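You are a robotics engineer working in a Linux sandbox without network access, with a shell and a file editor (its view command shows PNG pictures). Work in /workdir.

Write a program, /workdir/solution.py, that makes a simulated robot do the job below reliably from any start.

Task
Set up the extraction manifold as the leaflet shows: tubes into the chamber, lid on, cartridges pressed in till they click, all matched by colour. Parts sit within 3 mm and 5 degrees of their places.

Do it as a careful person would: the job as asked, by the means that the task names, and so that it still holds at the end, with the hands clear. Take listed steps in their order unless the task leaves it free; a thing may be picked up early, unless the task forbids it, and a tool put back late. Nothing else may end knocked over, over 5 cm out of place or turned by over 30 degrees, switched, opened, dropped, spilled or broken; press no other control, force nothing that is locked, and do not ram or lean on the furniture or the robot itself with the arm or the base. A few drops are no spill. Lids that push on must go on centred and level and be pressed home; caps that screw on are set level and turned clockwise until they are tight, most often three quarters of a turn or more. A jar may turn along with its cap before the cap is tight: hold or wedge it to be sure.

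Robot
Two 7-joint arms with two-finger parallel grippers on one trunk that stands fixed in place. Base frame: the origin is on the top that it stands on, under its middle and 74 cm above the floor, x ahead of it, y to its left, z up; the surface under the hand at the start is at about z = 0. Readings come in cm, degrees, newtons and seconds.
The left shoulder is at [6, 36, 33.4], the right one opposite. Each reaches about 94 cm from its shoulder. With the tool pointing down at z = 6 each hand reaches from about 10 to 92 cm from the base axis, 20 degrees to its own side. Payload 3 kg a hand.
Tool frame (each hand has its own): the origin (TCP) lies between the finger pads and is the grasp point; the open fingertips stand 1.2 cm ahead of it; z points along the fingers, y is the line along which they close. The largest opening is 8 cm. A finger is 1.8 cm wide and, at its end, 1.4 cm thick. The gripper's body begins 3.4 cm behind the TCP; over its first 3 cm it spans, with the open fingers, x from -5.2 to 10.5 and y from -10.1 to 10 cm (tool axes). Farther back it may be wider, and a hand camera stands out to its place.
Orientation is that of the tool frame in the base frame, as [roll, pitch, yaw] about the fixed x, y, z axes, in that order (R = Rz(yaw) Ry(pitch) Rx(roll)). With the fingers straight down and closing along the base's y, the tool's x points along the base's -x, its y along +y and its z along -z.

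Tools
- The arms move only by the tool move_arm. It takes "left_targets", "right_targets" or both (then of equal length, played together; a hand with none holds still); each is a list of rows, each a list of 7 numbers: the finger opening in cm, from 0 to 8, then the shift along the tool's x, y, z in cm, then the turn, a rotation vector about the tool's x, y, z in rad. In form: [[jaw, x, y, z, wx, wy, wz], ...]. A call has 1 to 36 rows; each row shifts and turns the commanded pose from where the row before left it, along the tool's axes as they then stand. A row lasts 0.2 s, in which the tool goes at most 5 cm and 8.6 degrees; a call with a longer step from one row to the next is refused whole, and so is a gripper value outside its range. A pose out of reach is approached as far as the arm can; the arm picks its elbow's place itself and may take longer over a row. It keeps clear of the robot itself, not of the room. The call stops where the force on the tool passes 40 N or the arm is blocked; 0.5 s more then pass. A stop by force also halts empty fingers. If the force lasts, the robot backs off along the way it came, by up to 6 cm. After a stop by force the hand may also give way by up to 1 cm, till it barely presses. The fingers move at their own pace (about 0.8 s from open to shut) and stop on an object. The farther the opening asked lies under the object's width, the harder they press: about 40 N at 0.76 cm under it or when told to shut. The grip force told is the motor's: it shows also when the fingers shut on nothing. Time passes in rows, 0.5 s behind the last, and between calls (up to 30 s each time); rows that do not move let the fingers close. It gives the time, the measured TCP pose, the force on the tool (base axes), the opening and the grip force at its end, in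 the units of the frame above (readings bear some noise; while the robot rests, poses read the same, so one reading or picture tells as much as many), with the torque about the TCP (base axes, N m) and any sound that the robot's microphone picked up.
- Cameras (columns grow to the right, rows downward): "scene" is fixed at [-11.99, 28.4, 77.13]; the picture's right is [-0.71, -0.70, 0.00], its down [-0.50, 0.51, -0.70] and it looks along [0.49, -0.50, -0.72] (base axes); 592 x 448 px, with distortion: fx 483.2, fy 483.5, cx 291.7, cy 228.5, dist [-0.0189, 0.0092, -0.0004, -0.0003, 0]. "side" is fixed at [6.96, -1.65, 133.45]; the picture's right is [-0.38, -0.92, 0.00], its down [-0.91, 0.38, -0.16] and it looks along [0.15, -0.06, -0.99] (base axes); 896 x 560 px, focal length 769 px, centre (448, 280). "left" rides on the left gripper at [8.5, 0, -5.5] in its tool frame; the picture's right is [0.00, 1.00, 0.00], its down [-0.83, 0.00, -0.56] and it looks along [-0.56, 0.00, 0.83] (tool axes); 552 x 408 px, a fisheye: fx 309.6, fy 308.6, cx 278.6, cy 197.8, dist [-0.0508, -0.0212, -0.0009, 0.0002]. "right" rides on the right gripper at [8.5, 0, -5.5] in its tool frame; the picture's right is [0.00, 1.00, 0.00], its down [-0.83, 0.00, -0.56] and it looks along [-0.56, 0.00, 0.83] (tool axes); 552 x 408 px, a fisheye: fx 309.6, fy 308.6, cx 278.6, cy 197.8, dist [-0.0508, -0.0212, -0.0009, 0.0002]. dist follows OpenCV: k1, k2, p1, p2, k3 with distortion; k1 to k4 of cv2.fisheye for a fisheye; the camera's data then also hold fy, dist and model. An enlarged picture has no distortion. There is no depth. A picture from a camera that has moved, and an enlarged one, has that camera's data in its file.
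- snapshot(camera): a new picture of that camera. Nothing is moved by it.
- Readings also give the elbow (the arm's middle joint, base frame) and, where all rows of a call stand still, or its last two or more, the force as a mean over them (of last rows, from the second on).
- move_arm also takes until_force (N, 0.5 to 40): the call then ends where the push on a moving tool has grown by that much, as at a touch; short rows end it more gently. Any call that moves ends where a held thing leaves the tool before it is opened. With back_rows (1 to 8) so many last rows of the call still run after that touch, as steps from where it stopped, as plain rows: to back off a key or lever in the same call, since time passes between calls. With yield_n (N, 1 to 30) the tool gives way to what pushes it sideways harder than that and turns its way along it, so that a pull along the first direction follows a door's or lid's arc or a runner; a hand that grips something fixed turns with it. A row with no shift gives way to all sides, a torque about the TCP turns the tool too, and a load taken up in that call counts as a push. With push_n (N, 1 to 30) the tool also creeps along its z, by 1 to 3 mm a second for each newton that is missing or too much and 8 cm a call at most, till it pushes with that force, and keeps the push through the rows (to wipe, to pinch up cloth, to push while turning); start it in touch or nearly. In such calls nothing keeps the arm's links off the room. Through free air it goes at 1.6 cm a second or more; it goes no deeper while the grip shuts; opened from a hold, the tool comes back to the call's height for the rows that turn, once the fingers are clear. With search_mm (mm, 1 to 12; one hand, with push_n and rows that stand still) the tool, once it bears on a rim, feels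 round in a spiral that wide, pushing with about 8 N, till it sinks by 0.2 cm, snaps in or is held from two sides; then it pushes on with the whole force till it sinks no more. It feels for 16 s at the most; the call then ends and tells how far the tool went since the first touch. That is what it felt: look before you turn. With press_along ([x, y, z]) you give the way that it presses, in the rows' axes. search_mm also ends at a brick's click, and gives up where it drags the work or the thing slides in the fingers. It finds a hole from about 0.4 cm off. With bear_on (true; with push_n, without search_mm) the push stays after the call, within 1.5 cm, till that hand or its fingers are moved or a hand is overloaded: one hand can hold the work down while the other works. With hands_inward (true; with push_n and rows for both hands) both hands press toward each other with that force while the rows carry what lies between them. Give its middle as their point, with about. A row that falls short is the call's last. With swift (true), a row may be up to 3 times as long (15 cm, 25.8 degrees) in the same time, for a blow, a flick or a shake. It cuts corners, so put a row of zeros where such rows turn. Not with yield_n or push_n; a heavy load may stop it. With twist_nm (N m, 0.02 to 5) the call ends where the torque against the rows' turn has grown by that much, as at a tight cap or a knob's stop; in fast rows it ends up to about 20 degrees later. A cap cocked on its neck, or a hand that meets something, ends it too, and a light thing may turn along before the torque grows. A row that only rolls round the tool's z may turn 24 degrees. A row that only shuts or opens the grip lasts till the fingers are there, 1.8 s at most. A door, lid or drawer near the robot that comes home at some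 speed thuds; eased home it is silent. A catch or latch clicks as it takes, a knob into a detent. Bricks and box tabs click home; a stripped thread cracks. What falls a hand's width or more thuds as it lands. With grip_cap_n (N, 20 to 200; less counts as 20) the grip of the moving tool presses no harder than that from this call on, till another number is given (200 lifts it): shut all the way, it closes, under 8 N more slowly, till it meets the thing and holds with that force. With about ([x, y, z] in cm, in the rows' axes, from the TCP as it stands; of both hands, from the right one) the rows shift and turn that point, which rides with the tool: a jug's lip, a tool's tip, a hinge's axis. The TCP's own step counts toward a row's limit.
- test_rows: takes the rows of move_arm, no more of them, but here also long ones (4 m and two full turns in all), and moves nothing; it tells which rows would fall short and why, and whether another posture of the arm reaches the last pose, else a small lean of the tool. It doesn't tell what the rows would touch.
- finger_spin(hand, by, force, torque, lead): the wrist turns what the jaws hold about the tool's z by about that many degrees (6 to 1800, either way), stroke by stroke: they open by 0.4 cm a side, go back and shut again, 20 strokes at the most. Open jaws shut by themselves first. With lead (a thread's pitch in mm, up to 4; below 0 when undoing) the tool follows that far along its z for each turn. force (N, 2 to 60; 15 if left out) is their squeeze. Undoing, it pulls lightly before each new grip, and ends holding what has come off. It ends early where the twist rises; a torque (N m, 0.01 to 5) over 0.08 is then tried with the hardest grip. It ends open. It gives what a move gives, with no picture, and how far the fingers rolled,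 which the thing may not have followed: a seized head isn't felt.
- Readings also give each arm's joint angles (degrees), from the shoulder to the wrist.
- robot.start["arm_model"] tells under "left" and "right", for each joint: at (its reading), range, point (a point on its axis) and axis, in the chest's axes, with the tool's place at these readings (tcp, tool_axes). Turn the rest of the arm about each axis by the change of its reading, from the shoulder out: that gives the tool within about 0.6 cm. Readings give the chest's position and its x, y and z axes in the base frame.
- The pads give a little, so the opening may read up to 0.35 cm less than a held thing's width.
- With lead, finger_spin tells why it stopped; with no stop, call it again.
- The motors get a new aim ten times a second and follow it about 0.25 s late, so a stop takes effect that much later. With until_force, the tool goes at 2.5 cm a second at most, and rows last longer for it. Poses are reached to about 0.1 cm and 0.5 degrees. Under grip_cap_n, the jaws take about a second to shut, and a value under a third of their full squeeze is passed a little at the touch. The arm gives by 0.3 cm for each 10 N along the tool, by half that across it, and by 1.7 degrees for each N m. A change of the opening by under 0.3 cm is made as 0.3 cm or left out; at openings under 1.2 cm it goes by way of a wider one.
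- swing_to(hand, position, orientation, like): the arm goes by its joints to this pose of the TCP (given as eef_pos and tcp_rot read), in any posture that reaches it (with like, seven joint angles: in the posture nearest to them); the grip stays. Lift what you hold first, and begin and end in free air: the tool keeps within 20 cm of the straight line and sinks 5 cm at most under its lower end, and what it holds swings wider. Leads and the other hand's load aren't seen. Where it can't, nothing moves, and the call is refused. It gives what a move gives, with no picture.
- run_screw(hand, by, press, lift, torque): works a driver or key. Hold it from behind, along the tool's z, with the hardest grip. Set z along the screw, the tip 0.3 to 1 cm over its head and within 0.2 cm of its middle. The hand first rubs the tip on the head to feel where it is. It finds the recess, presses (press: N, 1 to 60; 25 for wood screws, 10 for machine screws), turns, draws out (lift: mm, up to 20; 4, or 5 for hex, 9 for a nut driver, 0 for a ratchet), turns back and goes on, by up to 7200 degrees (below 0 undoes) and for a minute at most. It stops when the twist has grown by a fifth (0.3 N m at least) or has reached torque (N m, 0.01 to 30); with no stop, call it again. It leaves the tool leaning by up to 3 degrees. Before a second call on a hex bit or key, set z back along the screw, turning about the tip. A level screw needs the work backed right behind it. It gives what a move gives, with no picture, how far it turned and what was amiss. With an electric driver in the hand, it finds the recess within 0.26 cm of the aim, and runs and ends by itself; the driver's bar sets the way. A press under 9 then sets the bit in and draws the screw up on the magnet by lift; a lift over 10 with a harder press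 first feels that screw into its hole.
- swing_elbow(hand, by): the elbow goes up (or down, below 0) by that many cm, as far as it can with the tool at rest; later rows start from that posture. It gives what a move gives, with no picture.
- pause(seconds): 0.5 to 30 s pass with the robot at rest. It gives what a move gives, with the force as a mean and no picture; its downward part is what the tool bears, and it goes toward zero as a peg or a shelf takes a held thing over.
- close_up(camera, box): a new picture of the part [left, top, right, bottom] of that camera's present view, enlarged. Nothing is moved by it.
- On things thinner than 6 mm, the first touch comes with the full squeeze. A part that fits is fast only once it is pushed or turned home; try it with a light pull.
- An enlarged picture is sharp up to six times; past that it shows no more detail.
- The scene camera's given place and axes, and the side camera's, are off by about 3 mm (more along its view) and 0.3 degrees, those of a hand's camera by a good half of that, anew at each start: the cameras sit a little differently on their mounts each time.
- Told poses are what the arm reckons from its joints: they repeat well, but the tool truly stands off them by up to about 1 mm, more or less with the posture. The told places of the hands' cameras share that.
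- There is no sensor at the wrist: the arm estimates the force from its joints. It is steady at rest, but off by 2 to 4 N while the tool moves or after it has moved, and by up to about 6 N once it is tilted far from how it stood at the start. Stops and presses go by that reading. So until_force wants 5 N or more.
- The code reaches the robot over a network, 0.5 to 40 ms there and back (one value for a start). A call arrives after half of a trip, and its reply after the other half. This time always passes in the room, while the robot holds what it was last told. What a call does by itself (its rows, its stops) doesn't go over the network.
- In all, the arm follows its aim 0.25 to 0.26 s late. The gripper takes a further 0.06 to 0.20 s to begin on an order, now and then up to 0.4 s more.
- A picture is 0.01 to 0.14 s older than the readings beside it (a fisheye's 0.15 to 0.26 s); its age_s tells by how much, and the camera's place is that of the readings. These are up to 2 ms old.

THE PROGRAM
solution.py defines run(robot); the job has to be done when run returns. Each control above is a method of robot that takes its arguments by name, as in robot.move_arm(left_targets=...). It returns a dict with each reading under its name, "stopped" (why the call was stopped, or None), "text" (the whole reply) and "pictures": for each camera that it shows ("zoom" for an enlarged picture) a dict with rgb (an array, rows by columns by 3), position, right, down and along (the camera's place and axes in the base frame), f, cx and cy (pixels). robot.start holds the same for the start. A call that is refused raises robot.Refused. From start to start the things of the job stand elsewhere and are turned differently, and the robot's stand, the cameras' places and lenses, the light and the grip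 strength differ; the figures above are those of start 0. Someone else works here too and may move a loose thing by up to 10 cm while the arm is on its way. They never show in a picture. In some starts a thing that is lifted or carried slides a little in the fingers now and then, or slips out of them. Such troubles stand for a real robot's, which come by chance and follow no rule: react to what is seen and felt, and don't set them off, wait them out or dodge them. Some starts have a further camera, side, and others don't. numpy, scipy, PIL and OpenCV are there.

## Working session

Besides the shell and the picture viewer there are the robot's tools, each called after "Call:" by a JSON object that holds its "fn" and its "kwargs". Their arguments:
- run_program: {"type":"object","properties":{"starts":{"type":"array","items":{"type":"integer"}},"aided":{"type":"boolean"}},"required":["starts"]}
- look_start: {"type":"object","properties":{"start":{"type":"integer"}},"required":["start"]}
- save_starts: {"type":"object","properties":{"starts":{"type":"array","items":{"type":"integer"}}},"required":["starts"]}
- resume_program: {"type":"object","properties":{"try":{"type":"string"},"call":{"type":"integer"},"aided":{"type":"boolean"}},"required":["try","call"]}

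Start 0 reads:
clock: 0.0
left_eef_pos: [48.44, -2.41, 32.66]
left_tcp_rot: [-180.0, 0.0, -180.0]
left_ft_force: [0.0, 0.0, 0.0]
left_wrist_torque: [0.0, 0.0, 0.0]
left_grip_width: 8.0
left_finger_force: 0.1
left_joint angles: [37.7, 4.5, 4.5, 113.8, -0.4, 61.7, 42.4]
left_elbow: [14.0, 29.0, 64.3]
right_eef_pos: [40.98, -38.15, 35.72]
right_tcp_rot: [179.9, 0.0, 179.9]
right_ft_force: [0.0, 0.0, 0.0]
right_wrist_torque: [0.0, 0.0, 0.0]
right_grip_width: 8.0
right_finger_force: 0.0
right_joint angles: [-3.7, -36.9, 0.1, 149.6, 0.2, 67.3, -3.6]
right_elbow: [-6.4, -35.17, 63.6]
chest position: [-0.0, 0.02, 33.39]
chest axes: [[1.0, 0.0, 0.0], [0.0, 1.0, 0.0], [0.0, 0.0, 1.0]]
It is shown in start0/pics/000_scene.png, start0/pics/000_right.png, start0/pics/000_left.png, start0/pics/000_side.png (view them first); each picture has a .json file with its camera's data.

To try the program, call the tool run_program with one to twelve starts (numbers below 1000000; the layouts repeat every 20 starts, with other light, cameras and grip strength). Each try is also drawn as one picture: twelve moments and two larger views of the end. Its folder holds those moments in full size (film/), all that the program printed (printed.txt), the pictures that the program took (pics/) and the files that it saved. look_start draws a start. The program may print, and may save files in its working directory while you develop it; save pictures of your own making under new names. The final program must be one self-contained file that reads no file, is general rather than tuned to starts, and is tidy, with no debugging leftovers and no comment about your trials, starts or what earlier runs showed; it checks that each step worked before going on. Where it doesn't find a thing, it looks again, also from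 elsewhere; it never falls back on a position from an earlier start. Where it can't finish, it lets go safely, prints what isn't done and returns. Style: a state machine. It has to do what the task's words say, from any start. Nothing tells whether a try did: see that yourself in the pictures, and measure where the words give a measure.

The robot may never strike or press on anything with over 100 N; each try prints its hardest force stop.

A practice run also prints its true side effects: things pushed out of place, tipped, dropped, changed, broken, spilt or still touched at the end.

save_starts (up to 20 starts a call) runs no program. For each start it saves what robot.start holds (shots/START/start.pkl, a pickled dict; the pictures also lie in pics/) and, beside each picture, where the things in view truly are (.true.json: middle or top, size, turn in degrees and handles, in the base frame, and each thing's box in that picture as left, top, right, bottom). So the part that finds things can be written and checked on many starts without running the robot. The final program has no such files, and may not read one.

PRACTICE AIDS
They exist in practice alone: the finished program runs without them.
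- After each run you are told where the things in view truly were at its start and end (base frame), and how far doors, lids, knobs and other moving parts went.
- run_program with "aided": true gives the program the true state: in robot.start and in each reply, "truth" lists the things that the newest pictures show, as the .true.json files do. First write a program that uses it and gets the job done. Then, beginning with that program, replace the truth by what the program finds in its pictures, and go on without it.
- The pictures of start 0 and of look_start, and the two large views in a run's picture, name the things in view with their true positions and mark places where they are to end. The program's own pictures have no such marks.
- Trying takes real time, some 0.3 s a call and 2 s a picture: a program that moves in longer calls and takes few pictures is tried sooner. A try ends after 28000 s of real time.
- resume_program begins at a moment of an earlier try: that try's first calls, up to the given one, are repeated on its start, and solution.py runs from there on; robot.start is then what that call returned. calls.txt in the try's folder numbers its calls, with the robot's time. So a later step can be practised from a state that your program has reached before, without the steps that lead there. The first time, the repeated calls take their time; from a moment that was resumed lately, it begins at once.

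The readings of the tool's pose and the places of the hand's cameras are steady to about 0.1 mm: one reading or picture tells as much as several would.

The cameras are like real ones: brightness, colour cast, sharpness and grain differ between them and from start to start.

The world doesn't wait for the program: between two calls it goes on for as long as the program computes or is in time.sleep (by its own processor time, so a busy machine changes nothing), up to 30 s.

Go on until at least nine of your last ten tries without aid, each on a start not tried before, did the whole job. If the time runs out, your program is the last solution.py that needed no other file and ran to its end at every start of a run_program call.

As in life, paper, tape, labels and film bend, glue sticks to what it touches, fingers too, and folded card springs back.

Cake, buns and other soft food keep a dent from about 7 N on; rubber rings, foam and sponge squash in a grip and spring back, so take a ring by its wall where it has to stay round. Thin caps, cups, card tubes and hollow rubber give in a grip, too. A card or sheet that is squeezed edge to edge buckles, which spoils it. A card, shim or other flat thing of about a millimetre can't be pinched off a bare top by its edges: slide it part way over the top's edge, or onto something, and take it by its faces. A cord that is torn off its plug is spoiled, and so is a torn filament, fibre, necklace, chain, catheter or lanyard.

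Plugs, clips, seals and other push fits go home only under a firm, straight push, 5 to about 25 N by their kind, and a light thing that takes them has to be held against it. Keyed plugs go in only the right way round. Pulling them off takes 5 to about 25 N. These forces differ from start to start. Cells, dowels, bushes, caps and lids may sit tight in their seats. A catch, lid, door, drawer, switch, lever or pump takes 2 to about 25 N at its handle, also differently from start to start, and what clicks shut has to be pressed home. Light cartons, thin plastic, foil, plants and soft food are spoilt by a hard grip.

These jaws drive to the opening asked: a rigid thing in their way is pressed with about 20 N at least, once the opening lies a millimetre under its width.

```bash
cd /workdir; ls -laR . | head -50; cat start0/pics/*.json; nproc; free -g; python3 -c "import cv2, numpy, scipy; print(cv2.__version__, numpy.__version__, scipy.__version__)"
```

```text
.:
total 16
drwxr-xr-x  4 agent agent 4096 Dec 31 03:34 .
drwxr-xr-x 22 root  root  4096 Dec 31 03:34 ..
drwxr-xr-x  2 agent agent 4096 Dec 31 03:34 pics
drwxr-xr-x  3 agent agent 4096 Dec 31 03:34 start0

./pics:
total 8
drwxr-xr-x 2 agent agent 4096 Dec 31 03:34 .
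drwxr-xr-x 4 agent agent 4096 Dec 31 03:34 ..

./start0:
total 12
drwxr-xr-x 3 agent agent 4096 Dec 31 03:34 .
drwxr-xr-x 4 agent agent 4096 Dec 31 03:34 ..
drwxr-xr-x 2 agent agent 4096 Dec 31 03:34 pics

./start0/pics:
total 1720
drwxr-xr-x 2 agent agent   4096 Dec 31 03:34 .
drwxr-xr-x 3 agent agent   4096 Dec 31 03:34 ..
-rw-r--r-- 1 agent agent    270 Jan  1  1970 000_left.json
-rw-r--r-- 1 agent agent 374024 Jan  1  1970 000_left.png
-rw-r--r-- 1 agent agent    272 Jan  1  1970 000_right.json
-rw-r--r-- 1 agent agent 306088 Jan  1  1970 000_right.png
-rw-r--r-- 1 agent agent    276 Jan  1  1970 000_scene.json
-rw-r--r-- 1 agent agent 424488 Jan  1  1970 000_scene.png
-rw-r--r-- 1 agent agent    196 Jan  1  1970 000_side.json
-rw-r--r-- 1 agent agent 625830 Jan  1  1970 000_side.png
{"position": [39.93, -2.36, 38.08], "right": [0.0015, 1.0, -0.0011], "down": [0.8272, -0.0006, 0.562], "along": [0.562, -0.0017, -0.8272], "f": 309.6, "cx": 278.6, "cy": 197.8, "fy": 308.6, "dist": [-0.0508, -0.0212, -0.0009, 0.0002], "model": "fisheye", "age_s": 0.163}{"position": [32.39, -38.07, 41.28], "right": [0.0023, 1.0, 0.0009], "down": [0.8272, -0.0024, 0.5619], "along": [0.5619, -0.0006, -0.8272], "f": 309.6, "cx": 278.6, "cy": 197.8, "fy": 308.6, "dist": [-0.0508, -0.0212, -0.0009, 0.0002], "model": "fisheye", "age_s": 0.193}{"position": [-11.99, 28.4, 77.13], "right": [-0.7115, -0.7027, 0.0], "down": [-0.5044, 0.5108, -0.6962], "along": [0.4892, -0.4953, -0.7179], "f": 483.2, "cx": 291.7, "cy": 228.5, "fy": 483.5, "dist": [-0.0189, 0.0092, -0.0004, -0.0003, 0], "model": "radial", "age_s": 0.053}{"position": [6.96, -1.65, 133.45], "right": [-0.3806, -0.9247, 0.0], "down": [-0.9124, 0.3756, -0.1624], "along": [0.1502, -0.0618, -0.9867], "f": 769.3, "cx": 448.0, "cy": 280.0, "age_s":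 0.099}2
               total        used        free      shared  buff/cache   available
Mem:               3           0           3           0           0           3
Swap:              0           0           0
4.12.0 2.3.5 1.16.1
```

View /workdir/start0/pics/000_scene.png

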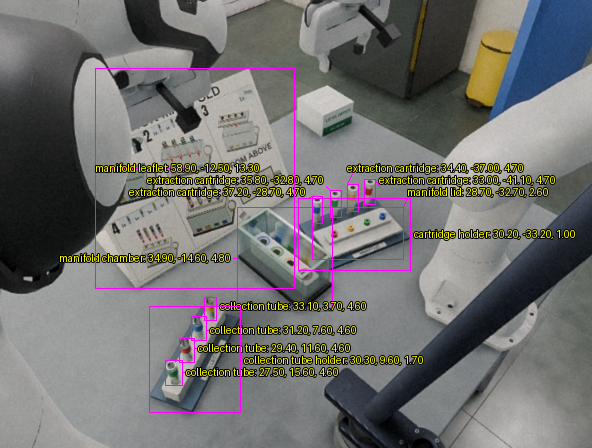

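View /workdir/start0/pics/000_right.png

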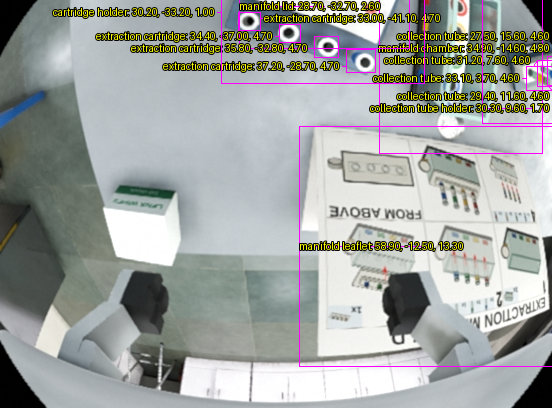

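View /workdir/start0/pics/000_left.png

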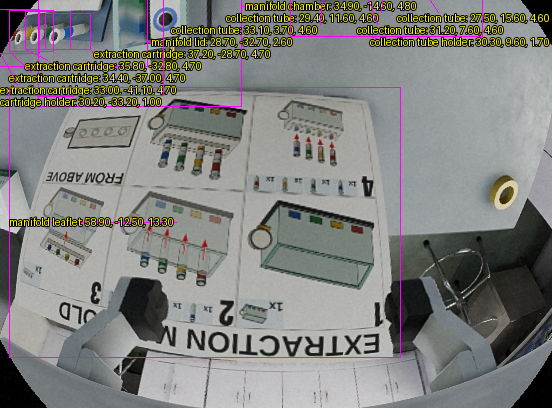

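View /workdir/start0/pics/000_side.png

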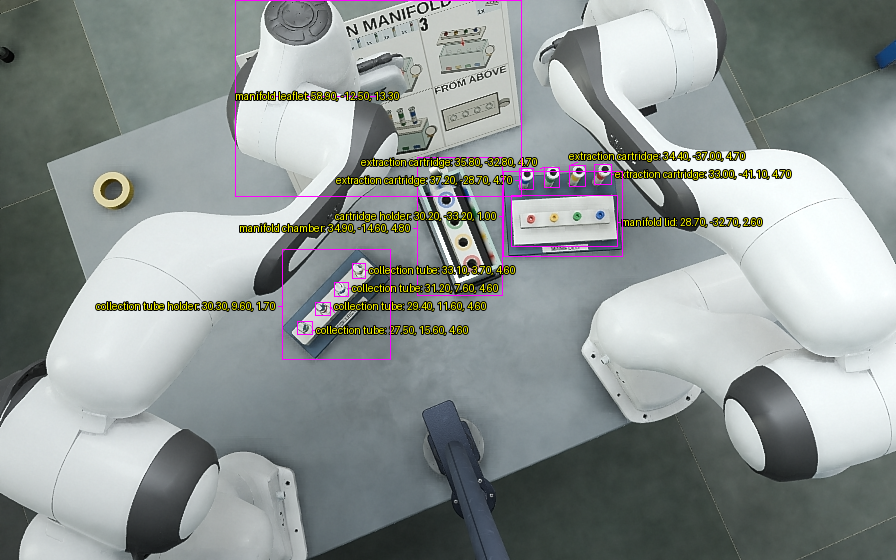

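Call:
{"fn": "save_starts", "kwargs": {"starts": [0,1,2,3,4,5,6,7,8,9,10,11,12,13,14,15,16,17,18,19]}}

```text
shots/0: start.pkl, pics/000_scene.true.json, pics/000_right.true.json, pics/000_left.true.json, pics/000_side.true.json
shots/1: start.pkl, pics/000_scene.true.json, pics/000_right.true.json, pics/000_left.true.json, pics/000_side.true.json
shots/2: start.pkl, pics/000_scene.true.json, pics/000_right.true.json, pics/000_left.true.json, pics/000_side.true.json
shots/3: start.pkl, pics/000_scene.true.json, pics/000_right.true.json, pics/000_left.true.json, pics/000_side.true.json
shots/4: start.pkl, pics/000_scene.true.json, pics/000_right.true.json, pics/000_left.true.json, pics/000_side.true.json
shots/5: start.pkl, pics/000_scene.true.json, pics/000_right.true.json, pics/000_left.true.json, pics/000_side.true.json
shots/6: start.pkl, pics/000_scene.true.json, pics/000_right.true.json, pics/000_left.true.json, pics/000_side.true.json
shots/7: start.pkl, pics/000_scene.true.json, pics/000_right.true.json, pics/000_left.true.json, pics/000_side.true.json
shots/8: start.pkl, pics/000_scene.true.json, pics/000_right.true.json, pics/000_left.true.json, pics/000_side.true.json
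shots/9: start.pkl, pics/000_scene.true.json, pics/000_right.true.json, pics/000_left.true.json, pics/000_side.true.json
shots/10: start.pkl, pics/000_scene.true.json, pics/000_right.true.json, pics/000_left.true.json, pics/000_side.true.json
shots/11: start.pkl, pics/000_scene.true.json, pics/000_right.true.json, pics/000_left.true.json, pics/000_side.true.json
shots/12: start.pkl, pics/000_scene.true.json, pics/000_right.true.json, pics/000_left.true.json, pics/000_side.true.json
shots/13: start.pkl, pics/000_scene.true.json, pics/000_right.true.json, pics/000_left.true.json, pics/000_side.true.json
shots/14: start.pkl, pics/000_scene.true.json, pics/000_right.true.json, pics/000_left.true.json, pics/000_side.true.json
shots/15: start.pkl, pics/000_scene.true.json, pics/000_right.true.json, pics/000_left.true.json, pics/000_side.true.json
shots/16: start.pkl, pics/000_scene.true.json, pics/000_right.true.json, pics/000_left.true.json, pics/000_side.true.json
shots/17: start.pkl, pics/000_scene.true.json, pics/000_right.true.json, pics/000_left.true.json, pics/000_side.true.json
shots/18: start.pkl, pics/000_scene.true.json, pics/000_right.true.json, pics/000_left.true.json, pics/000_side.true.json
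shots/19: start.pkl, pics/000_scene.true.json, pics/000_right.true.json, pics/000_left.true.json, pics/000_side.true.json
```

```bash
cd /workdir; ls shots/0 shots/0/pics; cat shots/0/pics/000_side.true.json; echo; python3 -c "
import pickle
d=pickle.load(open('shots/0/start.pkl','rb'))
for k,v in d.items():
    if k=='pictures':
        for c,p in v.items(): print(c,{a:(b.shape if hasattr(b,'shape') else b) for a,b in p.items()})
    else: print(k,v)
"
```

```text
shots/0:
pics
start.pkl

shots/0/pics:
000_left.json
000_left.png
000_left.true.json
000_right.json
000_right.png
000_right.true.json
000_scene.json
000_scene.png
000_scene.true.json
000_side.json
000_side.png
000_side.true.json
{"time_s": 0.0, "things": [{"name": "manifold chamber", "centre": [34.9, -14.6, 4.8], "size": [22.3, 8.8, 9.6], "yaw": -1.0, "tilt": 0, "foot_top_z": [0.0, 9.6], "box": [417, 157, 502, 295]}, {"name": "collection tube", "centre": [27.5, 15.6, 4.6], "size": [1.6, 1.6, 7.5], "yaw": -65.0, "tilt": 0, "foot_top_z": [0.8, 8.3], "box": [297, 321, 312, 334]}, {"name": "collection tube", "centre": [29.4, 11.6, 4.6], "size": [1.6, 1.6, 7.5], "yaw": -65.0, "tilt": 0, "foot_top_z": [0.8, 8.3], "box": [315, 302, 330, 315]}, {"name": "collection tube", "centre": [31.2, 7.6, 4.6], "size": [1.6, 1.6, 7.5], "yaw": -65.0, "tilt": 0, "foot_top_z": [0.8, 8.3], "box": [334, 282, 348, 296]}, {"name": "collection tube", "centre": [33.1, 3.7, 4.6], "size": [1.6, 1.6, 7.5], "yaw": -65.0, "tilt": 0, "foot_top_z": [0.8, 8.3], "box": [352, 263, 365, 278]}, {"name": "manifold lid", "centre": [28.7, -32.7, 2.6], "size": [18.0, 8.0, 3.6], "yaw": -109.0, "tilt": 0, "foot_top_z": [0.8, 4.4], "box": [511, 195, 617, 246]}, {"name": "extraction cartridge", "centre": [37.2, -28.7, 4.7], "size": [2.1, 2.1, 7.3], "yaw":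 -109.0, "tilt": 0, "foot_top_z": [1.0, 8.3], "box": [519, 168, 533, 189]}, {"name": "extraction cartridge", "centre": [35.8, -32.8, 4.7], "size": [2.1, 2.1, 7.3], "yaw": -109.0, "tilt": 0, "foot_top_z": [1.0, 8.3], "box": [544, 167, 559, 187]}, {"name": "extraction cartridge", "centre": [34.4, -37.0, 4.7], "size": [2.1, 2.1, 7.3], "yaw": -109.0, "tilt": 0, "foot_top_z": [1.0, 8.3], "box": [569, 165, 585, 186]}, {"name": "extraction cartridge", "centre": [33.0, -41.1, 4.7], "size": [2.1, 2.1, 7.3], "yaw": -109.0, "tilt": 0, "foot_top_z": [1.0, 8.3], "box": [594, 164, 611, 184]}, {"name": "manifold leaflet", "centre": [58.9, -12.5, 13.3], "size": [42.0, 19.3, 26.5], "yaw": -93.0, "tilt": 0, "foot_top_z": [0.0, 26.5], "box": [235, 0, 521, 196]}, {"name": "cartridge holder", "centre": [30.2, -33.2, 1.0], "size": [20.0, 14.4, 1.9], "yaw": -109.0, "tilt": 0, "foot_top_z": [0.0, 1.9], "box": [503, 171, 622, 256]}, {"name": "collection tube holder", "centre": [30.3, 9.6, 1.7], "size": [19.0, 8.0, 3.4], "yaw": -65.0, "tilt": 0, "foot_top_z": [0.0, 3.4], "box": [282, 249, 390, 359]}]}
stopped None
text clock: 0.0
left_eef_pos: [48.44, -2.41, 32.66]
left_tcp_rot: [-180.0, 0.0, -180.0]
left_ft_force: [0.0, 0.0, 0.0]
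left_wrist_torque: [0.0, 0.0, 0.0]
left_grip_width: 8.0
left_finger_force: 0.1
left_joint angles: [37.7, 4.5, 4.5, 113.8, -0.4, 61.7, 42.4]
left_elbow: [14.0, 29.0, 64.3]
right_eef_pos: [40.98, -38.15, 35.72]
right_tcp_rot: [179.9, 0.0, 179.9]
right_ft_force: [0.0, 0.0, 0.0]
right_wrist_torque: [0.0, 0.0, 0.0]
right_grip_width: 8.0
right_finger_force: 0.0
right_joint angles: [-3.7, -36.9, 0.1, 149.6, 0.2, 67.3, -3.6]
right_elbow: [-6.4, -35.17, 63.6]
chest position: [-0.0, 0.02, 33.39]
chest axes: [[1.0, 0.0, 0.0], [0.0, 1.0, 0.0], [0.0, 0.0, 1.0]]
clock 0.0
left_eef_pos [48.44, -2.41, 32.66]
left_tcp_rot [-180.0, 0.0, -180.0]
left_ft_force [0.0, 0.0, 0.0]
left_wrist_torque [0.0, 0.0, 0.0]
left_grip_width 8.0
left_finger_force 0.1
left_joint angles [37.7, 4.5, 4.5, 113.8, -0.4, 61.7, 42.4]
left_elbow [14.0, 29.0, 64.3]
right_eef_pos [40.98, -38.15, 35.72]
right_tcp_rot [179.9, 0.0, 179.9]
right_ft_force [0.0, 0.0, 0.0]
right_wrist_torque [0.0, 0.0, 0.0]
right_grip_width 8.0
right_finger_force 0.0
right_joint angles [-3.7, -36.9, 0.1, 149.6, 0.2, 67.3, -3.6]
right_elbow [-6.4, -35.17, 63.6]
chest position [-0.0, 0.02, 33.39]
chest axes [[1.0, 0.0, 0.0], [0.0, 1.0, 0.0], [0.0, 0.0, 1.0]]
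scene {'position': (3,), 'right': (3,), 'down': (3,), 'along': (3,), 'f': 483.2, 'cx': 291.7, 'cy': 228.5, 'fy': 483.5, 'dist': (5,), 'model': 'radial', 'age_s': 0.053, 'rgb': (448, 592, 3)}
right {'position': (3,), 'right': (3,), 'down': (3,), 'along': (3,), 'f': 309.6, 'cx': 278.6, 'cy': 197.8, 'fy': 308.6, 'dist': (4,), 'model': 'fisheye', 'age_s': 0.193, 'rgb': (408, 552, 3)}
left {'position': (3,), 'right': (3,), 'down': (3,), 'along': (3,), 'f': 309.6, 'cx': 278.6, 'cy': 197.8, 'fy': 308.6, 'dist': (4,), 'model': 'fisheye', 'age_s': 0.163, 'rgb': (408, 552, 3)}
side {'position': (3,), 'right': (3,), 'down': (3,), 'along': (3,), 'f': 769.3, 'cx': 448.0, 'cy': 280.0, 'age_s': 0.099, 'rgb': (560, 896, 3)}
arm_model {'left': {'at': [37.73, 4.49, 4.55, 113.79, -0.42, 61.69, 42.41], 'range': [[-164.0, 164.0], [-99.0, 99.0], [-164.0, 164.0], [6.0, 174.0], [-164.0, 164.0], [-33.0, 179.0], [-209.0, 119.0]], 'point': [[6.0, 36.0, 0.0], [6.0, 36.0, 0.0], [7.96, 34.49, 31.51], [14.04, 28.95, 30.86], [41.92, 3.53, 19.95], [41.92, 3.53, 19.95], [48.42, -2.42, 9.26]], 'axis': [[0.0, 0.0, -1.0], [0.6119, 0.7909, 0.0], [-0.0619, 0.0479, -0.9969], [0.6725, 0.7401, -0.0062], [-0.6499, 0.5945, 0.4734], [0.6751, 0.7378, 0.0002], [-0.0008, 0.0005, 1.0]], 'slides': [False, False, False, False, False, False, False], 'tcp': [48.43, -2.42, -0.74], 'tool_axes': [[-1.0, 0.0008, -0.0008], [0.0008, 1.0, -0.0005], [0.0008, -0.0005, -1.0]]}, 'right': {'at': [-3.7, -36.92, 0.13, 149.6, 0.17, 67.29, -3.59], 'range': [[-164.0, 164.0], [-99.0, 99.0], [-164.0, 164.0], [6.0, 174.0], [-164.0, 164.0], [-33.0, 179.0], [-209.0, 119.0]], 'point': [[6.0, -36.0, 0.0], [6.0, -36.0, 0.0], [-12.94, -34.77, 25.27], [-6.36, -35.18, 30.22], [32.18, -37.62, 23.03], [32.18, -37.62, 23.03], [40.97, -38.16, 12.33]], 'axis':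 [[0.0, 0.0, 1.0], [0.0646, 0.9979, 0.0], [-0.5994, 0.0388, 0.7995], [0.0628, 0.998, -0.0014], [0.9208, -0.0585, -0.3856], [0.0639, 0.998, 0.0013], [0.0006, 0.0013, -1.0]], 'slides': [False, False, False, False, False, False, False], 'tcp': [40.97, -38.15, 2.33], 'tool_axes': [[-1.0, 0.0013, -0.0006], [0.0013, 1.0, 0.0013], [0.0006, 0.0013, -1.0]]}}
```

```bash
cd /workdir; cat > lay.py <<'E'
import json,pickle
for s in range(20):
    d=pickle.load(open(f'shots/{s}/start.pkl','rb'))
    print('==',s,list(d['pictures']),d['left_eef_pos'],d['right_eef_pos'],d['left_tcp_rot'],d['right_tcp_rot'],d['chest position'], d['pictures']['scene']['position'], d['pictures']['scene']['rgb'].shape,d['pictures']['left']['rgb'].shape,d['pictures']['left'].get('model'),d['pictures']['left']['f'])
    seen={}
    for c in d['pictures']:
        for t in json.load(open(f'shots/{s}/pics/000_{c}.true.json'))['things']:
            seen[(t['name'],tuple(t['centre']))]=t
    for k in sorted(seen):
        t=seen[k]
        if t['name'] in('collection tube','extraction cartridge'): continue
        print('   ',t['name'],t['centre'],t['size'],t['yaw'],t['foot_top_z'])
    for n in ('collection tube','extraction cartridge'):
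        print('   ',n,[t['centre'][:2] for k,t in seen.items() if k[0]==n],set((tuple(t['size']),tuple(t['foot_top_z'])) for k,t in seen.items() if k[0]==n))
E
python3 lay.py
```

```text
== 0 ['scene', 'right', 'left', 'side'] [48.44, -2.41, 32.66] [40.98, -38.15, 35.72] [-180.0, 0.0, -180.0] [179.9, 0.0, 179.9] [-0.0, 0.02, 33.39] [-11.99  28.4   77.13] (448, 592, 3) (408, 552, 3) fisheye 309.6
    cartridge holder [30.2, -33.2, 1.0] [20.0, 14.4, 1.9] -109.0 [0.0, 1.9]
    collection tube holder [30.3, 9.6, 1.7] [19.0, 8.0, 3.4] -65.0 [0.0, 3.4]
    manifold chamber [34.9, -14.6, 4.8] [22.3, 8.8, 9.6] -1.0 [0.0, 9.6]
    manifold leaflet [58.9, -12.5, 13.3] [42.0, 19.3, 26.5] -93.0 [0.0, 26.5]
    manifold lid [28.7, -32.7, 2.6] [18.0, 8.0, 3.6] -109.0 [0.8, 4.4]
    collection tube [[27.5, 15.6], [29.4, 11.6], [31.2, 7.6], [33.1, 3.7]] {((1.6, 1.6, 7.5), (0.8, 8.3))}
    extraction cartridge [[37.2, -28.7], [35.8, -32.8], [34.4, -37.0], [33.0, -41.1]] {((2.1, 2.1, 7.3), (1.0, 8.3))}
== 1 ['scene', 'right', 'left', 'side'] [49.59, 37.15, 34.71] [64.69, -9.97, 26.74] [179.9, 0.0, -180.0] [-180.0, 0.0, -179.9] [0.01, -0.0, 33.4] [17.5  70.84 78.35] (448, 592, 3) (408, 552, 3) fisheye 309.6
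    cartridge holder [29.5, -18.8, 1.0] [20.0, 14.4, 1.9] -87.0 [0.0, 1.9]
    collection tube holder [34.9, 35.1, 1.7] [19.0, 8.0, 3.4] -94.0 [0.0, 3.4]
    label tape roll [64.0, 59.0, 1.0] [6.4, 6.4, 1.9] -90.0 [0.0, 1.9]
    lens wipe box [64.0, -41.0, 3.5] [11.0, 11.0, 7.0] -97.0 [0.0, 7.0]
    manifold chamber [28.7, 9.1, 4.8] [22.3, 8.8, 9.6] 60.0 [0.0, 9.6]
    manifold leaflet [57.8, 12.1, 13.3] [42.0, 19.3, 26.5] -101.0 [0.0, 26.5]
    manifold lid [27.9, -18.9, 2.6] [18.0, 8.0, 3.6] -87.0 [0.8, 4.4]
    collection tube [[35.4, 41.7], [35.1, 37.3], [34.8, 32.9], [34.5, 28.5]] {((1.6, 1.6, 7.5), (0.8, 8.3))}
    extraction cartridge [[34.4, -11.9], [34.6, -16.3], [34.8, -20.7], [35.1, -25.1]] {((2.1, 2.1, 7.3), (1.0, 8.3))}
== 2 ['scene', 'right', 'left', 'side'] [57.14, 28.64, 33.41] [58.11, -28.32, 34.43] [179.9, 0.0, -180.0] [180.0, 0.0, -180.0] [-0.01, 0.0, 33.39] [  4.2  -72.92  63.71] (448, 592, 3) (408, 552, 3) fisheye 309.6
    collection tube holder [31.6, 26.5, 1.7] [19.0, 8.0, 3.4] -100.0 [0.0, 3.4]
    label tape roll [59.0, 49.0, 1.0] [6.4, 6.4, 1.9] -90.0 [0.0, 1.9]
    lens wipe box [59.0, -51.0, 3.5] [11.0, 11.0, 7.0] -97.0 [0.0, 7.0]
    manifold chamber [29.7, 0.4, 4.8] [22.3, 8.8, 9.6] -153.0 [0.0, 9.6]
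    manifold leaflet [55.4, 7.7, 13.3] [42.0, 19.3, 26.5] -89.0 [0.0, 26.5]
    manifold lid [24.2, -29.4, 2.6] [18.0, 8.0, 3.6] 81.0 [0.8, 4.4]
    collection tube [[32.7, 33.0], [31.9, 28.7], [31.2, 24.3], [30.4, 20.0]] {((1.6, 1.6, 7.5), (0.8, 8.3))}
    extraction cartridge [[31.9, -14.9], [32.0, -23.3], [32.0, -27.7], [32.8, -33.7]] {((2.1, 2.1, 7.3), (0.1, 3.0)), ((2.1, 2.1, 7.3), (1.0, 8.3)), ((2.1, 2.1, 7.3), (-0.4, 3.3))}
== 3 ['scene', 'right', 'left', 'side'] [53.86, 39.6, 32.33] [64.28, -11.96, 34.43] [180.0, -0.1, -180.0] [-180.0, 0.0, -180.0] [-0.0, 0.0, 33.39] [ 63.39 -68.03  62.  ] (448, 592, 3) (408, 552, 3) fisheye 309.6
    collection tube holder [26.8, 29.7, 1.7] [19.0, 8.0, 3.4] -75.0 [0.0, 3.4]
    label tape roll [59.0, 54.0, 1.0] [6.4, 6.4, 1.9] -90.0 [0.0, 1.9]
    manifold chamber [25.6, 4.9, 4.8] [22.3, 8.8, 9.6] -151.0 [0.0, 9.6]
    manifold leaflet [54.2, 16.4, 13.3] [42.0, 19.3, 26.5] -81.0 [0.0, 26.5]
    manifold lid [22.8, -21.9, 2.6] [18.0, 8.0, 3.6] -86.0 [0.8, 4.4]
    collection tube [[25.1, 36.1], [26.2, 31.8], [27.4, 27.6], [28.6, 23.4]] {((1.6, 1.6, 7.5), (0.8, 8.3))}
    extraction cartridge [[29.4, -8.4], [29.5, -19.2], [29.8, -23.6], [31.7, -30.2]] {((2.1, 2.1, 7.3), (1.0, 8.3)), ((2.1, 2.1, 7.3), (-0.6, 2.4)), ((2.1, 2.1, 7.3), (0.0, 3.1))}
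== 4 ['scene', 'right', 'left', 'side'] [54.08, 14.35, 27.76] [42.02, -34.12, 36.4] [180.0, 0.0, -180.0] [-180.0, 0.0, 180.0] [-0.0, 0.01, 33.39] [  3.6  -66.76  75.43] (448, 592, 3) (408, 552, 3) fisheye 309.6
    cartridge holder [24.6, -30.8, 1.0] [20.0, 14.4, 1.9] -82.0 [0.0, 1.9]
    collection tube holder [24.3, 21.8, 1.7] [19.0, 8.0, 3.4] -83.0 [0.0, 3.4]
    label tape roll [59.0, 44.0, 1.0] [6.4, 6.4, 1.9] -90.0 [0.0, 1.9]
    lens wipe box [59.0, -56.0, 3.5] [11.0, 11.0, 7.0] -97.0 [0.0, 7.0]
    manifold chamber [26.5, -7.4, 4.8] [22.3, 8.8, 9.6] 135.0 [0.0, 9.6]
    manifold leaflet [53.1, -10.0, 13.3] [42.0, 19.3, 26.5] -82.0 [0.0, 26.5]
    manifold lid [23.0, -31.0, 2.6] [18.0, 8.0, 3.6] -83.0 [0.8, 4.4]
    collection tube [[23.6, 28.3], [24.1, 24.0], [24.6, 19.6], [25.1, 15.2]] {((1.6, 1.6, 7.5), (0.8, 8.3))}
    extraction cartridge [[28.9, -23.5], [29.4, -27.9], [30.8, -34.7], [31.7, -37.9]] {((2.1, 2.1, 7.3), (0.3, 2.8)), ((2.1, 2.1, 7.3), (1.0, 8.3)), ((2.1, 2.1, 7.3), (-0.1, 3.7))}
== 5 ['scene', 'right', 'left', 'side'] [51.46, 28.59, 35.29] [55.91, -14.88, 34.98] [-180.0, 0.0, 180.0] [-180.0, 0.0, -179.9] [0.01, 0.01, 33.39] [ 13.6  -77.57  34.79] (448, 592, 3) (408, 552, 3) fisheye 309.6
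    cartridge holder [30.5, -15.2, 1.0] [20.0, 14.4, 1.9] -98.0 [0.0, 1.9]
    collection tube holder [29.2, 29.5, 1.7] [19.0, 8.0, 3.4] -91.0 [0.0, 3.4]
    lens wipe box [64.0, -41.0, 3.5] [11.0, 11.0, 7.0] -97.0 [0.0, 7.0]
    manifold chamber [28.9, 5.8, 4.8] [22.3, 8.8, 9.6] 158.0 [0.0, 9.6]
    manifold leaflet [56.7, -1.5, 13.3] [42.0, 19.3, 26.5] -85.0 [0.0, 26.5]
    manifold lid [28.9, -15.0, 2.6] [18.0, 8.0, 3.6] -98.0 [0.8, 4.4]
    collection tube [[29.4, 36.1], [29.3, 31.7], [29.2, 27.3], [29.0, 22.9]] {((1.6, 1.6, 7.5), (0.8, 8.3))}
    extraction cartridge [[36.5, -9.3], [36.0, -13.7], [35.4, -18.0], [34.5, -27.5]] {((2.1, 2.1, 7.3), (1.0, 8.3)), ((2.1, 2.1, 7.3), (-0.8, 3.1))}
== 6 ['scene', 'right', 'left', 'side'] [57.6, 18.87, 34.52] [59.96, -32.11, 32.28] [-180.0, 0.0, 180.0] [-180.0, -0.1, -179.9] [0.01, -0.0, 33.41] [  5.09 -73.8   62.15] (448, 592, 3) (408, 552, 3) fisheye 309.6
    collection tube holder [31.3, 25.7, 1.7] [19.0, 8.0, 3.4] -77.0 [0.0, 3.4]
    lens wipe box [59.0, -51.0, 3.5] [11.0, 11.0, 7.0] -97.0 [0.0, 7.0]
    manifold chamber [30.2, -1.0, 4.8] [22.3, 8.8, 9.6] 124.0 [0.0, 9.6]
    manifold leaflet [53.1, 5.7, 13.3] [42.0, 19.3, 26.5] -87.0 [0.0, 26.5]
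    manifold lid [24.1, -25.6, 2.6] [18.0, 8.0, 3.6] -88.0 [0.8, 4.4]
    collection tube [[29.8, 32.2], [30.8, 27.9], [31.8, 23.6], [32.7, 19.3]] {((1.6, 1.6, 7.5), (0.8, 8.3))}
    extraction cartridge [[31.3, -18.9], [33.7, -21.6], [34.5, -28.5], [32.2, -37.0]] {((2.1, 2.1, 7.3), (1.0, 8.3)), ((2.1, 2.1, 7.3), (-0.8, 3.7)), ((2.1, 2.1, 7.3), (-0.8, 3.1)), ((2.1, 2.1, 7.3), (-0.9, 3.3))}
== 7 ['scene', 'right', 'left', 'side'] [54.51, 22.1, 31.04] [53.01, -18.58, 32.81] [180.0, 0.0, 180.0] [180.0, 0.0, 179.9] [-0.01, 0.01, 33.4] [ 32.74 -64.66  73.59] (448, 592, 3) (408, 552, 3) fisheye 309.6
    cartridge holder [24.2, -25.5, 1.0] [20.0, 14.4, 1.9] -73.0 [0.0, 1.9]
    collection tube holder [28.6, 27.4, 1.7] [19.0, 8.0, 3.4] -119.0 [0.0, 3.4]
    label tape roll [59.0, 49.0, 1.0] [6.4, 6.4, 1.9] -90.0 [0.0, 1.9]
    lens wipe box [59.0, -51.0, 3.5] [11.0, 11.0, 7.0] -97.0 [0.0, 7.0]
    manifold chamber [25.7, -0.6, 4.8] [22.3, 8.8, 9.6] -155.0 [0.0, 9.6]
    manifold leaflet [54.0, -3.4, 13.3] [42.0, 19.3, 26.5] -90.0 [0.0, 26.5]
    manifold lid [22.7, -26.0, 2.6] [18.0, 8.0, 3.6] -73.0 [0.8, 4.4]
    collection tube [[31.8, 33.1], [29.7, 29.3], [27.6, 25.4], [25.4, 21.6]] {((1.6, 1.6, 7.5), (0.8, 8.3))}
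    extraction cartridge [[27.3, -17.7], [28.6, -21.9], [31.7, -28.8], [31.1, -30.3]] {((2.1, 2.1, 7.3), (1.0, 8.3)), ((2.1, 2.1, 7.3), (0.3, 3.0))}
== 8 ['scene', 'right', 'left', 'side'] [60.71, 31.63, 34.83] [51.49, -21.93, 27.19] [180.0, 0.0, -180.0] [-180.0, 0.0, 180.0] [0.0, 0.01, 33.41] [ 20.28 103.    90.29] (448, 592, 3) (408, 552, 3) fisheye 309.6
    cartridge holder [29.7, -20.4, 1.0] [20.0, 14.4, 1.9] -86.0 [0.0, 1.9]
    label tape roll [64.0, 54.0, 1.0] [6.4, 6.4, 1.9] -90.0 [0.0, 1.9]
    lens wipe box [64.0, -46.0, 3.5] [11.0, 11.0, 7.0] -97.0 [0.0, 7.0]
    manifold chamber [32.2, 3.8, 4.8] [22.3, 8.8, 9.6] 162.0 [0.0, 9.6]
    manifold leaflet [58.0, -2.3, 13.3] [42.0, 19.3, 26.5] -97.0 [0.0, 26.5]
    manifold lid [28.1, -20.5, 2.6] [18.0, 8.0, 3.6] -86.0 [0.8, 4.4]
    collection tube [[34.4, 29.9], [32.5, 25.9], [30.6, 22.0], [28.7, 18.0]] {((1.6, 1.6, 7.5), (0.8, 8.3))}
    extraction cartridge [[34.4, -13.4], [34.7, -17.8], [35.0, -22.2], [35.4, -26.6]] {((2.1, 2.1, 7.3), (1.0, 8.3))}
== 9 ['scene', 'right', 'left', 'side'] [56.83, 8.2, 35.36] [48.55, -32.72, 36.88] [180.0, 0.0, 180.0] [-180.0, 0.0, 180.0] [-0.02, -0.01, 33.4] [-10.19  -1.81  89.  ] (448, 592, 3) (408, 552, 3) fisheye 309.6
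    cartridge holder [24.9, -28.3, 1.0] [20.0, 14.4, 1.9] -72.0 [0.0, 1.9]
    collection tube holder [29.2, 17.2, 1.7] [19.0, 8.0, 3.4] -118.0 [0.0, 3.4]
    lens wipe box [59.0, -56.0, 3.5] [11.0, 11.0, 7.0] -97.0 [0.0, 7.0]
    manifold chamber [29.7, -5.2, 4.8] [22.3, 8.8, 9.6] -23.0 [0.0, 9.6]
    manifold leaflet [54.7, -13.6, 13.3] [42.0, 19.3, 26.5] -94.0 [0.0, 26.5]
    manifold lid [23.3, -28.8, 2.6] [18.0, 8.0, 3.6] -72.0 [0.8, 4.4]
    collection tube [[32.3, 23.0], [30.2, 19.1], [28.1, 15.2], [26.1, 11.4]] {((1.6, 1.6, 7.5), (0.8, 8.3))}
    extraction cartridge [[27.8, -20.5], [29.9, -22.3], [30.5, -28.8], [31.9, -33.0]] {((2.1, 2.1, 7.3), (1.0, 8.3)), ((2.1, 2.1, 7.3), (0.0, 3.1))}
== 10 ['scene', 'right', 'left', 'side'] [55.79, 12.29, 35.77] [57.42, -26.54, 34.28] [180.0, 0.0, -180.0] [-180.0, -0.2, 179.8] [-0.0, -0.02, 33.39] [ 27.15 -69.43  78.28] (448, 592, 3) (408, 552, 3) fisheye 309.6
    cartridge holder [29.2, -29.9, 1.0] [20.0, 14.4, 1.9] -89.0 [0.0, 1.9]
    collection tube holder [33.2, 23.4, 1.7] [19.0, 8.0, 3.4] -54.0 [0.0, 3.4]
    lens wipe box [64.0, -56.0, 3.5] [11.0, 11.0, 7.0] -97.0 [0.0, 7.0]
    manifold chamber [34.3, -4.5, 4.8] [22.3, 8.8, 9.6] 88.0 [0.0, 9.6]
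    manifold leaflet [59.9, -9.7, 13.3] [42.0, 19.3, 26.5] -98.0 [0.0, 26.5]
    manifold lid [27.6, -29.9, 2.6] [18.0, 8.0, 3.6] -89.0 [0.8, 4.4]
    collection tube [[29.3, 28.8], [31.9, 25.2], [34.5, 21.7], [37.0, 18.1]] {((1.6, 1.6, 7.5), (0.8, 8.3))}
    extraction cartridge [[34.3, -23.2], [35.9, -29.6], [34.4, -32.0], [34.5, -36.4]] {((2.1, 2.1, 7.3), (1.0, 8.3)), ((2.1, 2.1, 7.3), (0.1, 3.0))}
== 11 ['scene', 'right', 'left', 'side'] [60.03, 0.67, 31.18] [36.21, -47.09, 28.4] [-180.0, 0.0, -180.0] [-180.0, 0.0, 180.0] [-0.0, 0.0, 33.4] [ 83.25 -45.68  80.85] (448, 592, 3) (408, 552, 3) fisheye 309.6
    cartridge holder [26.5, -38.1, 1.0] [20.0, 14.4, 1.9] -99.0 [0.0, 1.9]
    lens wipe box [59.0, -61.0, 3.5] [11.0, 11.0, 7.0] -97.0 [0.0, 7.0]
    manifold chamber [22.5, -8.8, 4.8] [22.3, 8.8, 9.6] -160.0 [0.0, 9.6]
    manifold leaflet [57.7, -16.1, 13.3] [42.0, 19.3, 26.5] -90.0 [0.0, 26.5]
    manifold lid [24.9, -37.9, 2.6] [18.0, 8.0, 3.6] -99.0 [0.8, 4.4]
    collection tube [[23.4, 17.9], [23.2, 13.5], [22.9, 9.2], [22.6, 4.8]] {((1.6, 1.6, 7.5), (0.8, 8.3))}
    extraction cartridge [[32.7, -32.5], [32.0, -36.8], [31.3, -41.1], [30.6, -45.5]] {((2.1, 2.1, 7.3), (1.0, 8.3))}
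== 12 ['scene', 'right', 'left', 'side'] [59.35, 23.77, 36.93] [57.21, -20.4, 36.51] [180.0, 0.1, -179.9] [180.0, 0.0, 180.0] [-0.01, -0.03, 33.39] [19.82 73.96 65.7 ] (448, 592, 3) (408, 552, 3) fisheye 309.6
    label tape roll [59.0, 49.0, 1.0] [6.4, 6.4, 1.9] -90.0 [0.0, 1.9]
    manifold chamber [27.9, -0.1, 4.8] [22.3, 8.8, 9.6] 50.0 [0.0, 9.6]
    manifold leaflet [54.5, -2.8, 13.3] [42.0, 19.3, 26.5] -98.0 [0.0, 26.5]
    manifold lid [23.7, -25.6, 2.6] [18.0, 8.0, 3.6] -95.0 [0.8, 4.4]
    collection tube [[27.7, 32.8], [26.0, 28.8], [24.2, 24.7], [22.5, 20.7]] {((1.6, 1.6, 7.5), (0.8, 8.3))}
    extraction cartridge [[31.0, -19.5], [30.6, -23.9], [30.3, -28.3], [36.2, -35.1]] {((2.1, 2.1, 7.3), (1.0, 8.3)), ((2.1, 2.1, 7.3), (-0.6, 2.4))}
== 13 ['scene', 'right', 'left', 'side'] [55.64, 40.42, 36.5] [55.58, -16.54, 32.48] [-180.0, 0.0, 180.0] [180.0, 0.0, 180.0] [-0.01, -0.01, 33.4] [37.36 70.17 85.54] (448, 592, 3) (408, 552, 3) fisheye 309.6
    cartridge holder [24.2, -20.0, 1.0] [20.0, 14.4, 1.9] -101.0 [0.0, 1.9]
    label tape roll [59.0, 54.0, 1.0] [6.4, 6.4, 1.9] -90.0 [0.0, 1.9]
    lens wipe box [59.0, -46.0, 3.5] [11.0, 11.0, 7.0] -97.0 [0.0, 7.0]
    manifold chamber [30.9, 5.1, 4.8] [22.3, 8.8, 9.6] -138.0 [0.0, 9.6]
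    manifold leaflet [55.5, 10.3, 13.3] [42.0, 19.3, 26.5] -93.0 [0.0, 26.5]
    manifold lid [22.7, -19.7, 2.6] [18.0, 8.0, 3.6] -101.0 [0.8, 4.4]
    collection tube [[24.4, 37.1], [26.0, 33.0], [27.6, 28.9], [29.2, 24.9]] {((1.6, 1.6, 7.5), (0.8, 8.3))}
    extraction cartridge [[30.6, -14.5], [29.8, -18.8], [28.9, -23.1], [28.1, -27.5]] {((2.1, 2.1, 7.3), (1.0, 8.3))}
== 14 ['scene', 'right', 'left', 'side'] [50.95, 15.73, 32.04] [48.54, -16.65, 36.96] [180.0, 0.0, 180.0] [-180.0, 0.0, -179.9] [0.01, -0.0, 33.4] [ -6.03 -93.59  84.1 ] (448, 592, 3) (408, 552, 3) fisheye 309.6
    cartridge holder [23.8, -24.5, 1.0] [20.0, 14.4, 1.9] -85.0 [0.0, 1.9]
    collection tube holder [29.3, 25.8, 1.7] [19.0, 8.0, 3.4] -123.0 [0.0, 3.4]
    manifold chamber [27.9, -3.2, 4.8] [22.3, 8.8, 9.6] 162.0 [0.0, 9.6]
    manifold leaflet [55.8, -2.7, 13.3] [42.0, 19.3, 26.5] -90.0 [0.0, 26.5]
    manifold lid [22.2, -24.6, 2.6] [18.0, 8.0, 3.6] -85.0 [0.8, 4.4]
    collection tube [[32.8, 31.4], [30.5, 27.7], [28.1, 24.0], [25.7, 20.3]] {((1.6, 1.6, 7.5), (0.8, 8.3))}
    extraction cartridge [[28.4, -17.5], [28.8, -21.9], [29.1, -26.3], [29.5, -30.6]] {((2.1, 2.1, 7.3), (1.0, 8.3))}
== 15 ['scene', 'right', 'left', 'side'] [48.01, 47.0, 33.87] [48.21, -4.82, 37.39] [180.0, 0.0, 180.0] [180.0, 0.0, -179.9] [-0.01, 0.0, 33.39] [99.8  16.23 71.76] (448, 592, 3) (408, 552, 3) fisheye 309.6
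    collection tube holder [24.7, 34.0, 1.7] [19.0, 8.0, 3.4] -108.0 [0.0, 3.4]
    label tape roll [59.0, 59.0, 1.0] [6.4, 6.4, 1.9] -90.0 [0.0, 1.9]
    manifold chamber [24.7, 8.0, 4.8] [22.3, 8.8, 9.6] -97.0 [0.0, 9.6]
    manifold leaflet [49.4, -1.5, 13.3] [42.0, 19.3, 26.5] -85.0 [0.0, 26.5]
    manifold lid [22.7, -15.5, 2.6] [18.0, 8.0, 3.6] -89.0 [0.8, 4.4]
    collection tube [[26.8, 40.3], [25.4, 36.1], [24.0, 32.0], [22.6, 27.8]] {((1.6, 1.6, 7.5), (0.8, 8.3))}
    extraction cartridge [[29.4, -8.8], [29.5, -13.2], [30.5, -19.3], [29.5, -27.2]] {((2.1, 2.1, 7.3), (1.0, 8.3)), ((2.1, 2.1, 7.3), (-0.7, 3.1)), ((2.1, 2.1, 7.3), (0.1, 3.2))}
== 16 ['scene', 'right', 'left', 'side'] [50.89, 16.22, 31.64] [61.02, -32.87, 31.61] [180.0, -0.1, 179.9] [-180.0, 0.0, -180.0] [0.01, 0.03, 33.4] [-10.15  -1.44  89.06] (448, 592, 3) (408, 552, 3) fisheye 309.6
    collection tube holder [25.3, 22.8, 1.7] [19.0, 8.0, 3.4] -109.0 [0.0, 3.4]
    label tape roll [59.0, 44.0, 1.0] [6.4, 6.4, 1.9] -90.0 [0.0, 1.9]
    lens wipe box [59.0, -56.0, 3.5] [11.0, 11.0, 7.0] -97.0 [0.0, 7.0]
    manifold chamber [24.0, -3.1, 4.8] [22.3, 8.8, 9.6] 171.0 [0.0, 9.6]
    manifold leaflet [53.9, -2.7, 13.3] [42.0, 19.3, 26.5] -93.0 [0.0, 26.5]
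    manifold lid [23.1, -30.6, 2.6] [18.0, 8.0, 3.6] 82.0 [0.8, 4.4]
    collection tube [[27.5, 29.1], [26.0, 24.9], [24.6, 20.8], [23.1, 16.6]] {((1.6, 1.6, 7.5), (0.8, 8.3))}
    extraction cartridge [[30.5, -25.0], [31.3, -30.9], [30.7, -35.2], [30.2, -39.6]] {((2.1, 2.1, 7.3), (1.0, 8.3)), ((2.1, 2.1, 7.3), (0.5, 2.6))}
== 17 ['scene', 'right', 'left', 'side'] [63.86, 22.02, 28.76] [56.3, -22.94, 31.61] [180.0, 0.0, -180.0] [-180.0, 0.0, 180.0] [0.01, 0.01, 33.38] [ 81.9   78.62 149.51] (448, 592, 3) (408, 552, 3) fisheye 309.6
    cartridge holder [28.7, -27.4, 1.0] [20.0, 14.4, 1.9] -87.0 [0.0, 1.9]
    collection tube holder [30.6, 23.0, 1.7] [19.0, 8.0, 3.4] -67.0 [0.0, 3.4]
    label tape roll [64.0, 44.0, 1.0] [6.4, 6.4, 1.9] -90.0 [0.0, 1.9]
    lens wipe box [64.0, -56.0, 3.5] [11.0, 11.0, 7.0] -97.0 [0.0, 7.0]
    manifold chamber [30.7, -2.7, 4.8] [22.3, 8.8, 9.6] 21.0 [0.0, 9.6]
    manifold leaflet [60.0, 3.4, 13.3] [42.0, 19.3, 26.5] -85.0 [0.0, 26.5]
    manifold lid [27.2, -27.5, 2.6] [18.0, 8.0, 3.6] -87.0 [0.8, 4.4]
    collection tube [[28.0, 29.0], [29.7, 25.0], [31.5, 20.9], [33.2, 16.9]] {((1.6, 1.6, 7.5), (0.8, 8.3))}
    extraction cartridge [[33.6, -20.5], [33.8, -24.9], [34.1, -29.3], [34.7, -37.3]] {((2.1, 2.1, 7.3), (1.0, 8.3)), ((2.1, 2.1, 7.3), (-0.1, 3.3))}
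== 18 ['scene', 'right', 'left', 'side'] [61.24, 24.25, 31.26] [52.84, -20.35, 37.48] [-180.0, -0.1, -180.0] [180.0, 0.1, -180.0] [-0.01, -0.01, 33.4] [  42.04 -110.6    79.46] (448, 592, 3) (408, 552, 3) fisheye 309.6
    collection tube holder [28.8, 27.6, 1.7] [19.0, 8.0, 3.4] -83.0 [0.0, 3.4]
    label tape roll [59.0, 49.0, 1.0] [6.4, 6.4, 1.9] -90.0 [0.0, 1.9]
    manifold chamber [26.1, 0.6, 4.8] [22.3, 8.8, 9.6] 86.0 [0.0, 9.6]
    manifold leaflet [52.4, -4.0, 13.3] [42.0, 19.3, 26.5] -91.0 [0.0, 26.5]
    manifold lid [25.1, -26.3, 2.6] [18.0, 8.0, 3.6] -84.0 [0.8, 4.4]
    collection tube [[28.0, 34.1], [28.6, 29.7], [29.1, 25.4], [29.7, 21.0]] {((1.6, 1.6, 7.5), (0.8, 8.3))}
    extraction cartridge [[32.2, -16.6], [33.0, -20.4], [32.1, -27.8], [33.5, -37.8]] {((2.1, 2.1, 7.3), (0.3, 2.8)), ((2.1, 2.1, 7.3), (1.0, 8.3)), ((2.1, 2.1, 7.3), (-0.1, 3.2)), ((2.1, 2.1, 7.3), (-0.6, 2.4))}
== 19 ['scene', 'right', 'left', 'side'] [52.2, 36.34, 34.42] [56.34, -4.64, 31.7] [-180.0, 0.0, 179.8] [-180.0, -0.2, -179.9] [0.02, 0.01, 33.39] [ 5.55 68.01 74.87] (448, 592, 3) (408, 552, 3) fisheye 309.6
    collection tube holder [26.6, 31.9, 1.7] [19.0, 8.0, 3.4] -94.0 [0.0, 3.4]
    label tape roll [59.0, 54.0, 1.0] [6.4, 6.4, 1.9] -90.0 [0.0, 1.9]
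    manifold chamber [27.6, 4.5, 4.8] [22.3, 8.8, 9.6] -32.0 [0.0, 9.6]
    manifold leaflet [54.7, 5.0, 13.3] [42.0, 19.3, 26.5] -91.0 [0.0, 26.5]
    manifold lid [22.6, -19.6, 2.6] [18.0, 8.0, 3.6] -95.0 [0.8, 4.4]
    collection tube [[27.0, 38.5], [26.7, 34.1], [26.4, 29.7], [26.1, 25.3]] {((1.6, 1.6, 7.5), (0.8, 8.3))}
    extraction cartridge [[31.7, -8.1], [29.6, -18.1], [29.2, -22.5], [29.7, -29.3]] {((2.1, 2.1, 7.3), (1.0, 8.3)), ((2.1, 2.1, 7.3), (0.3, 2.9)), ((2.1, 2.1, 7.3), (-0.6, 2.3))}
```

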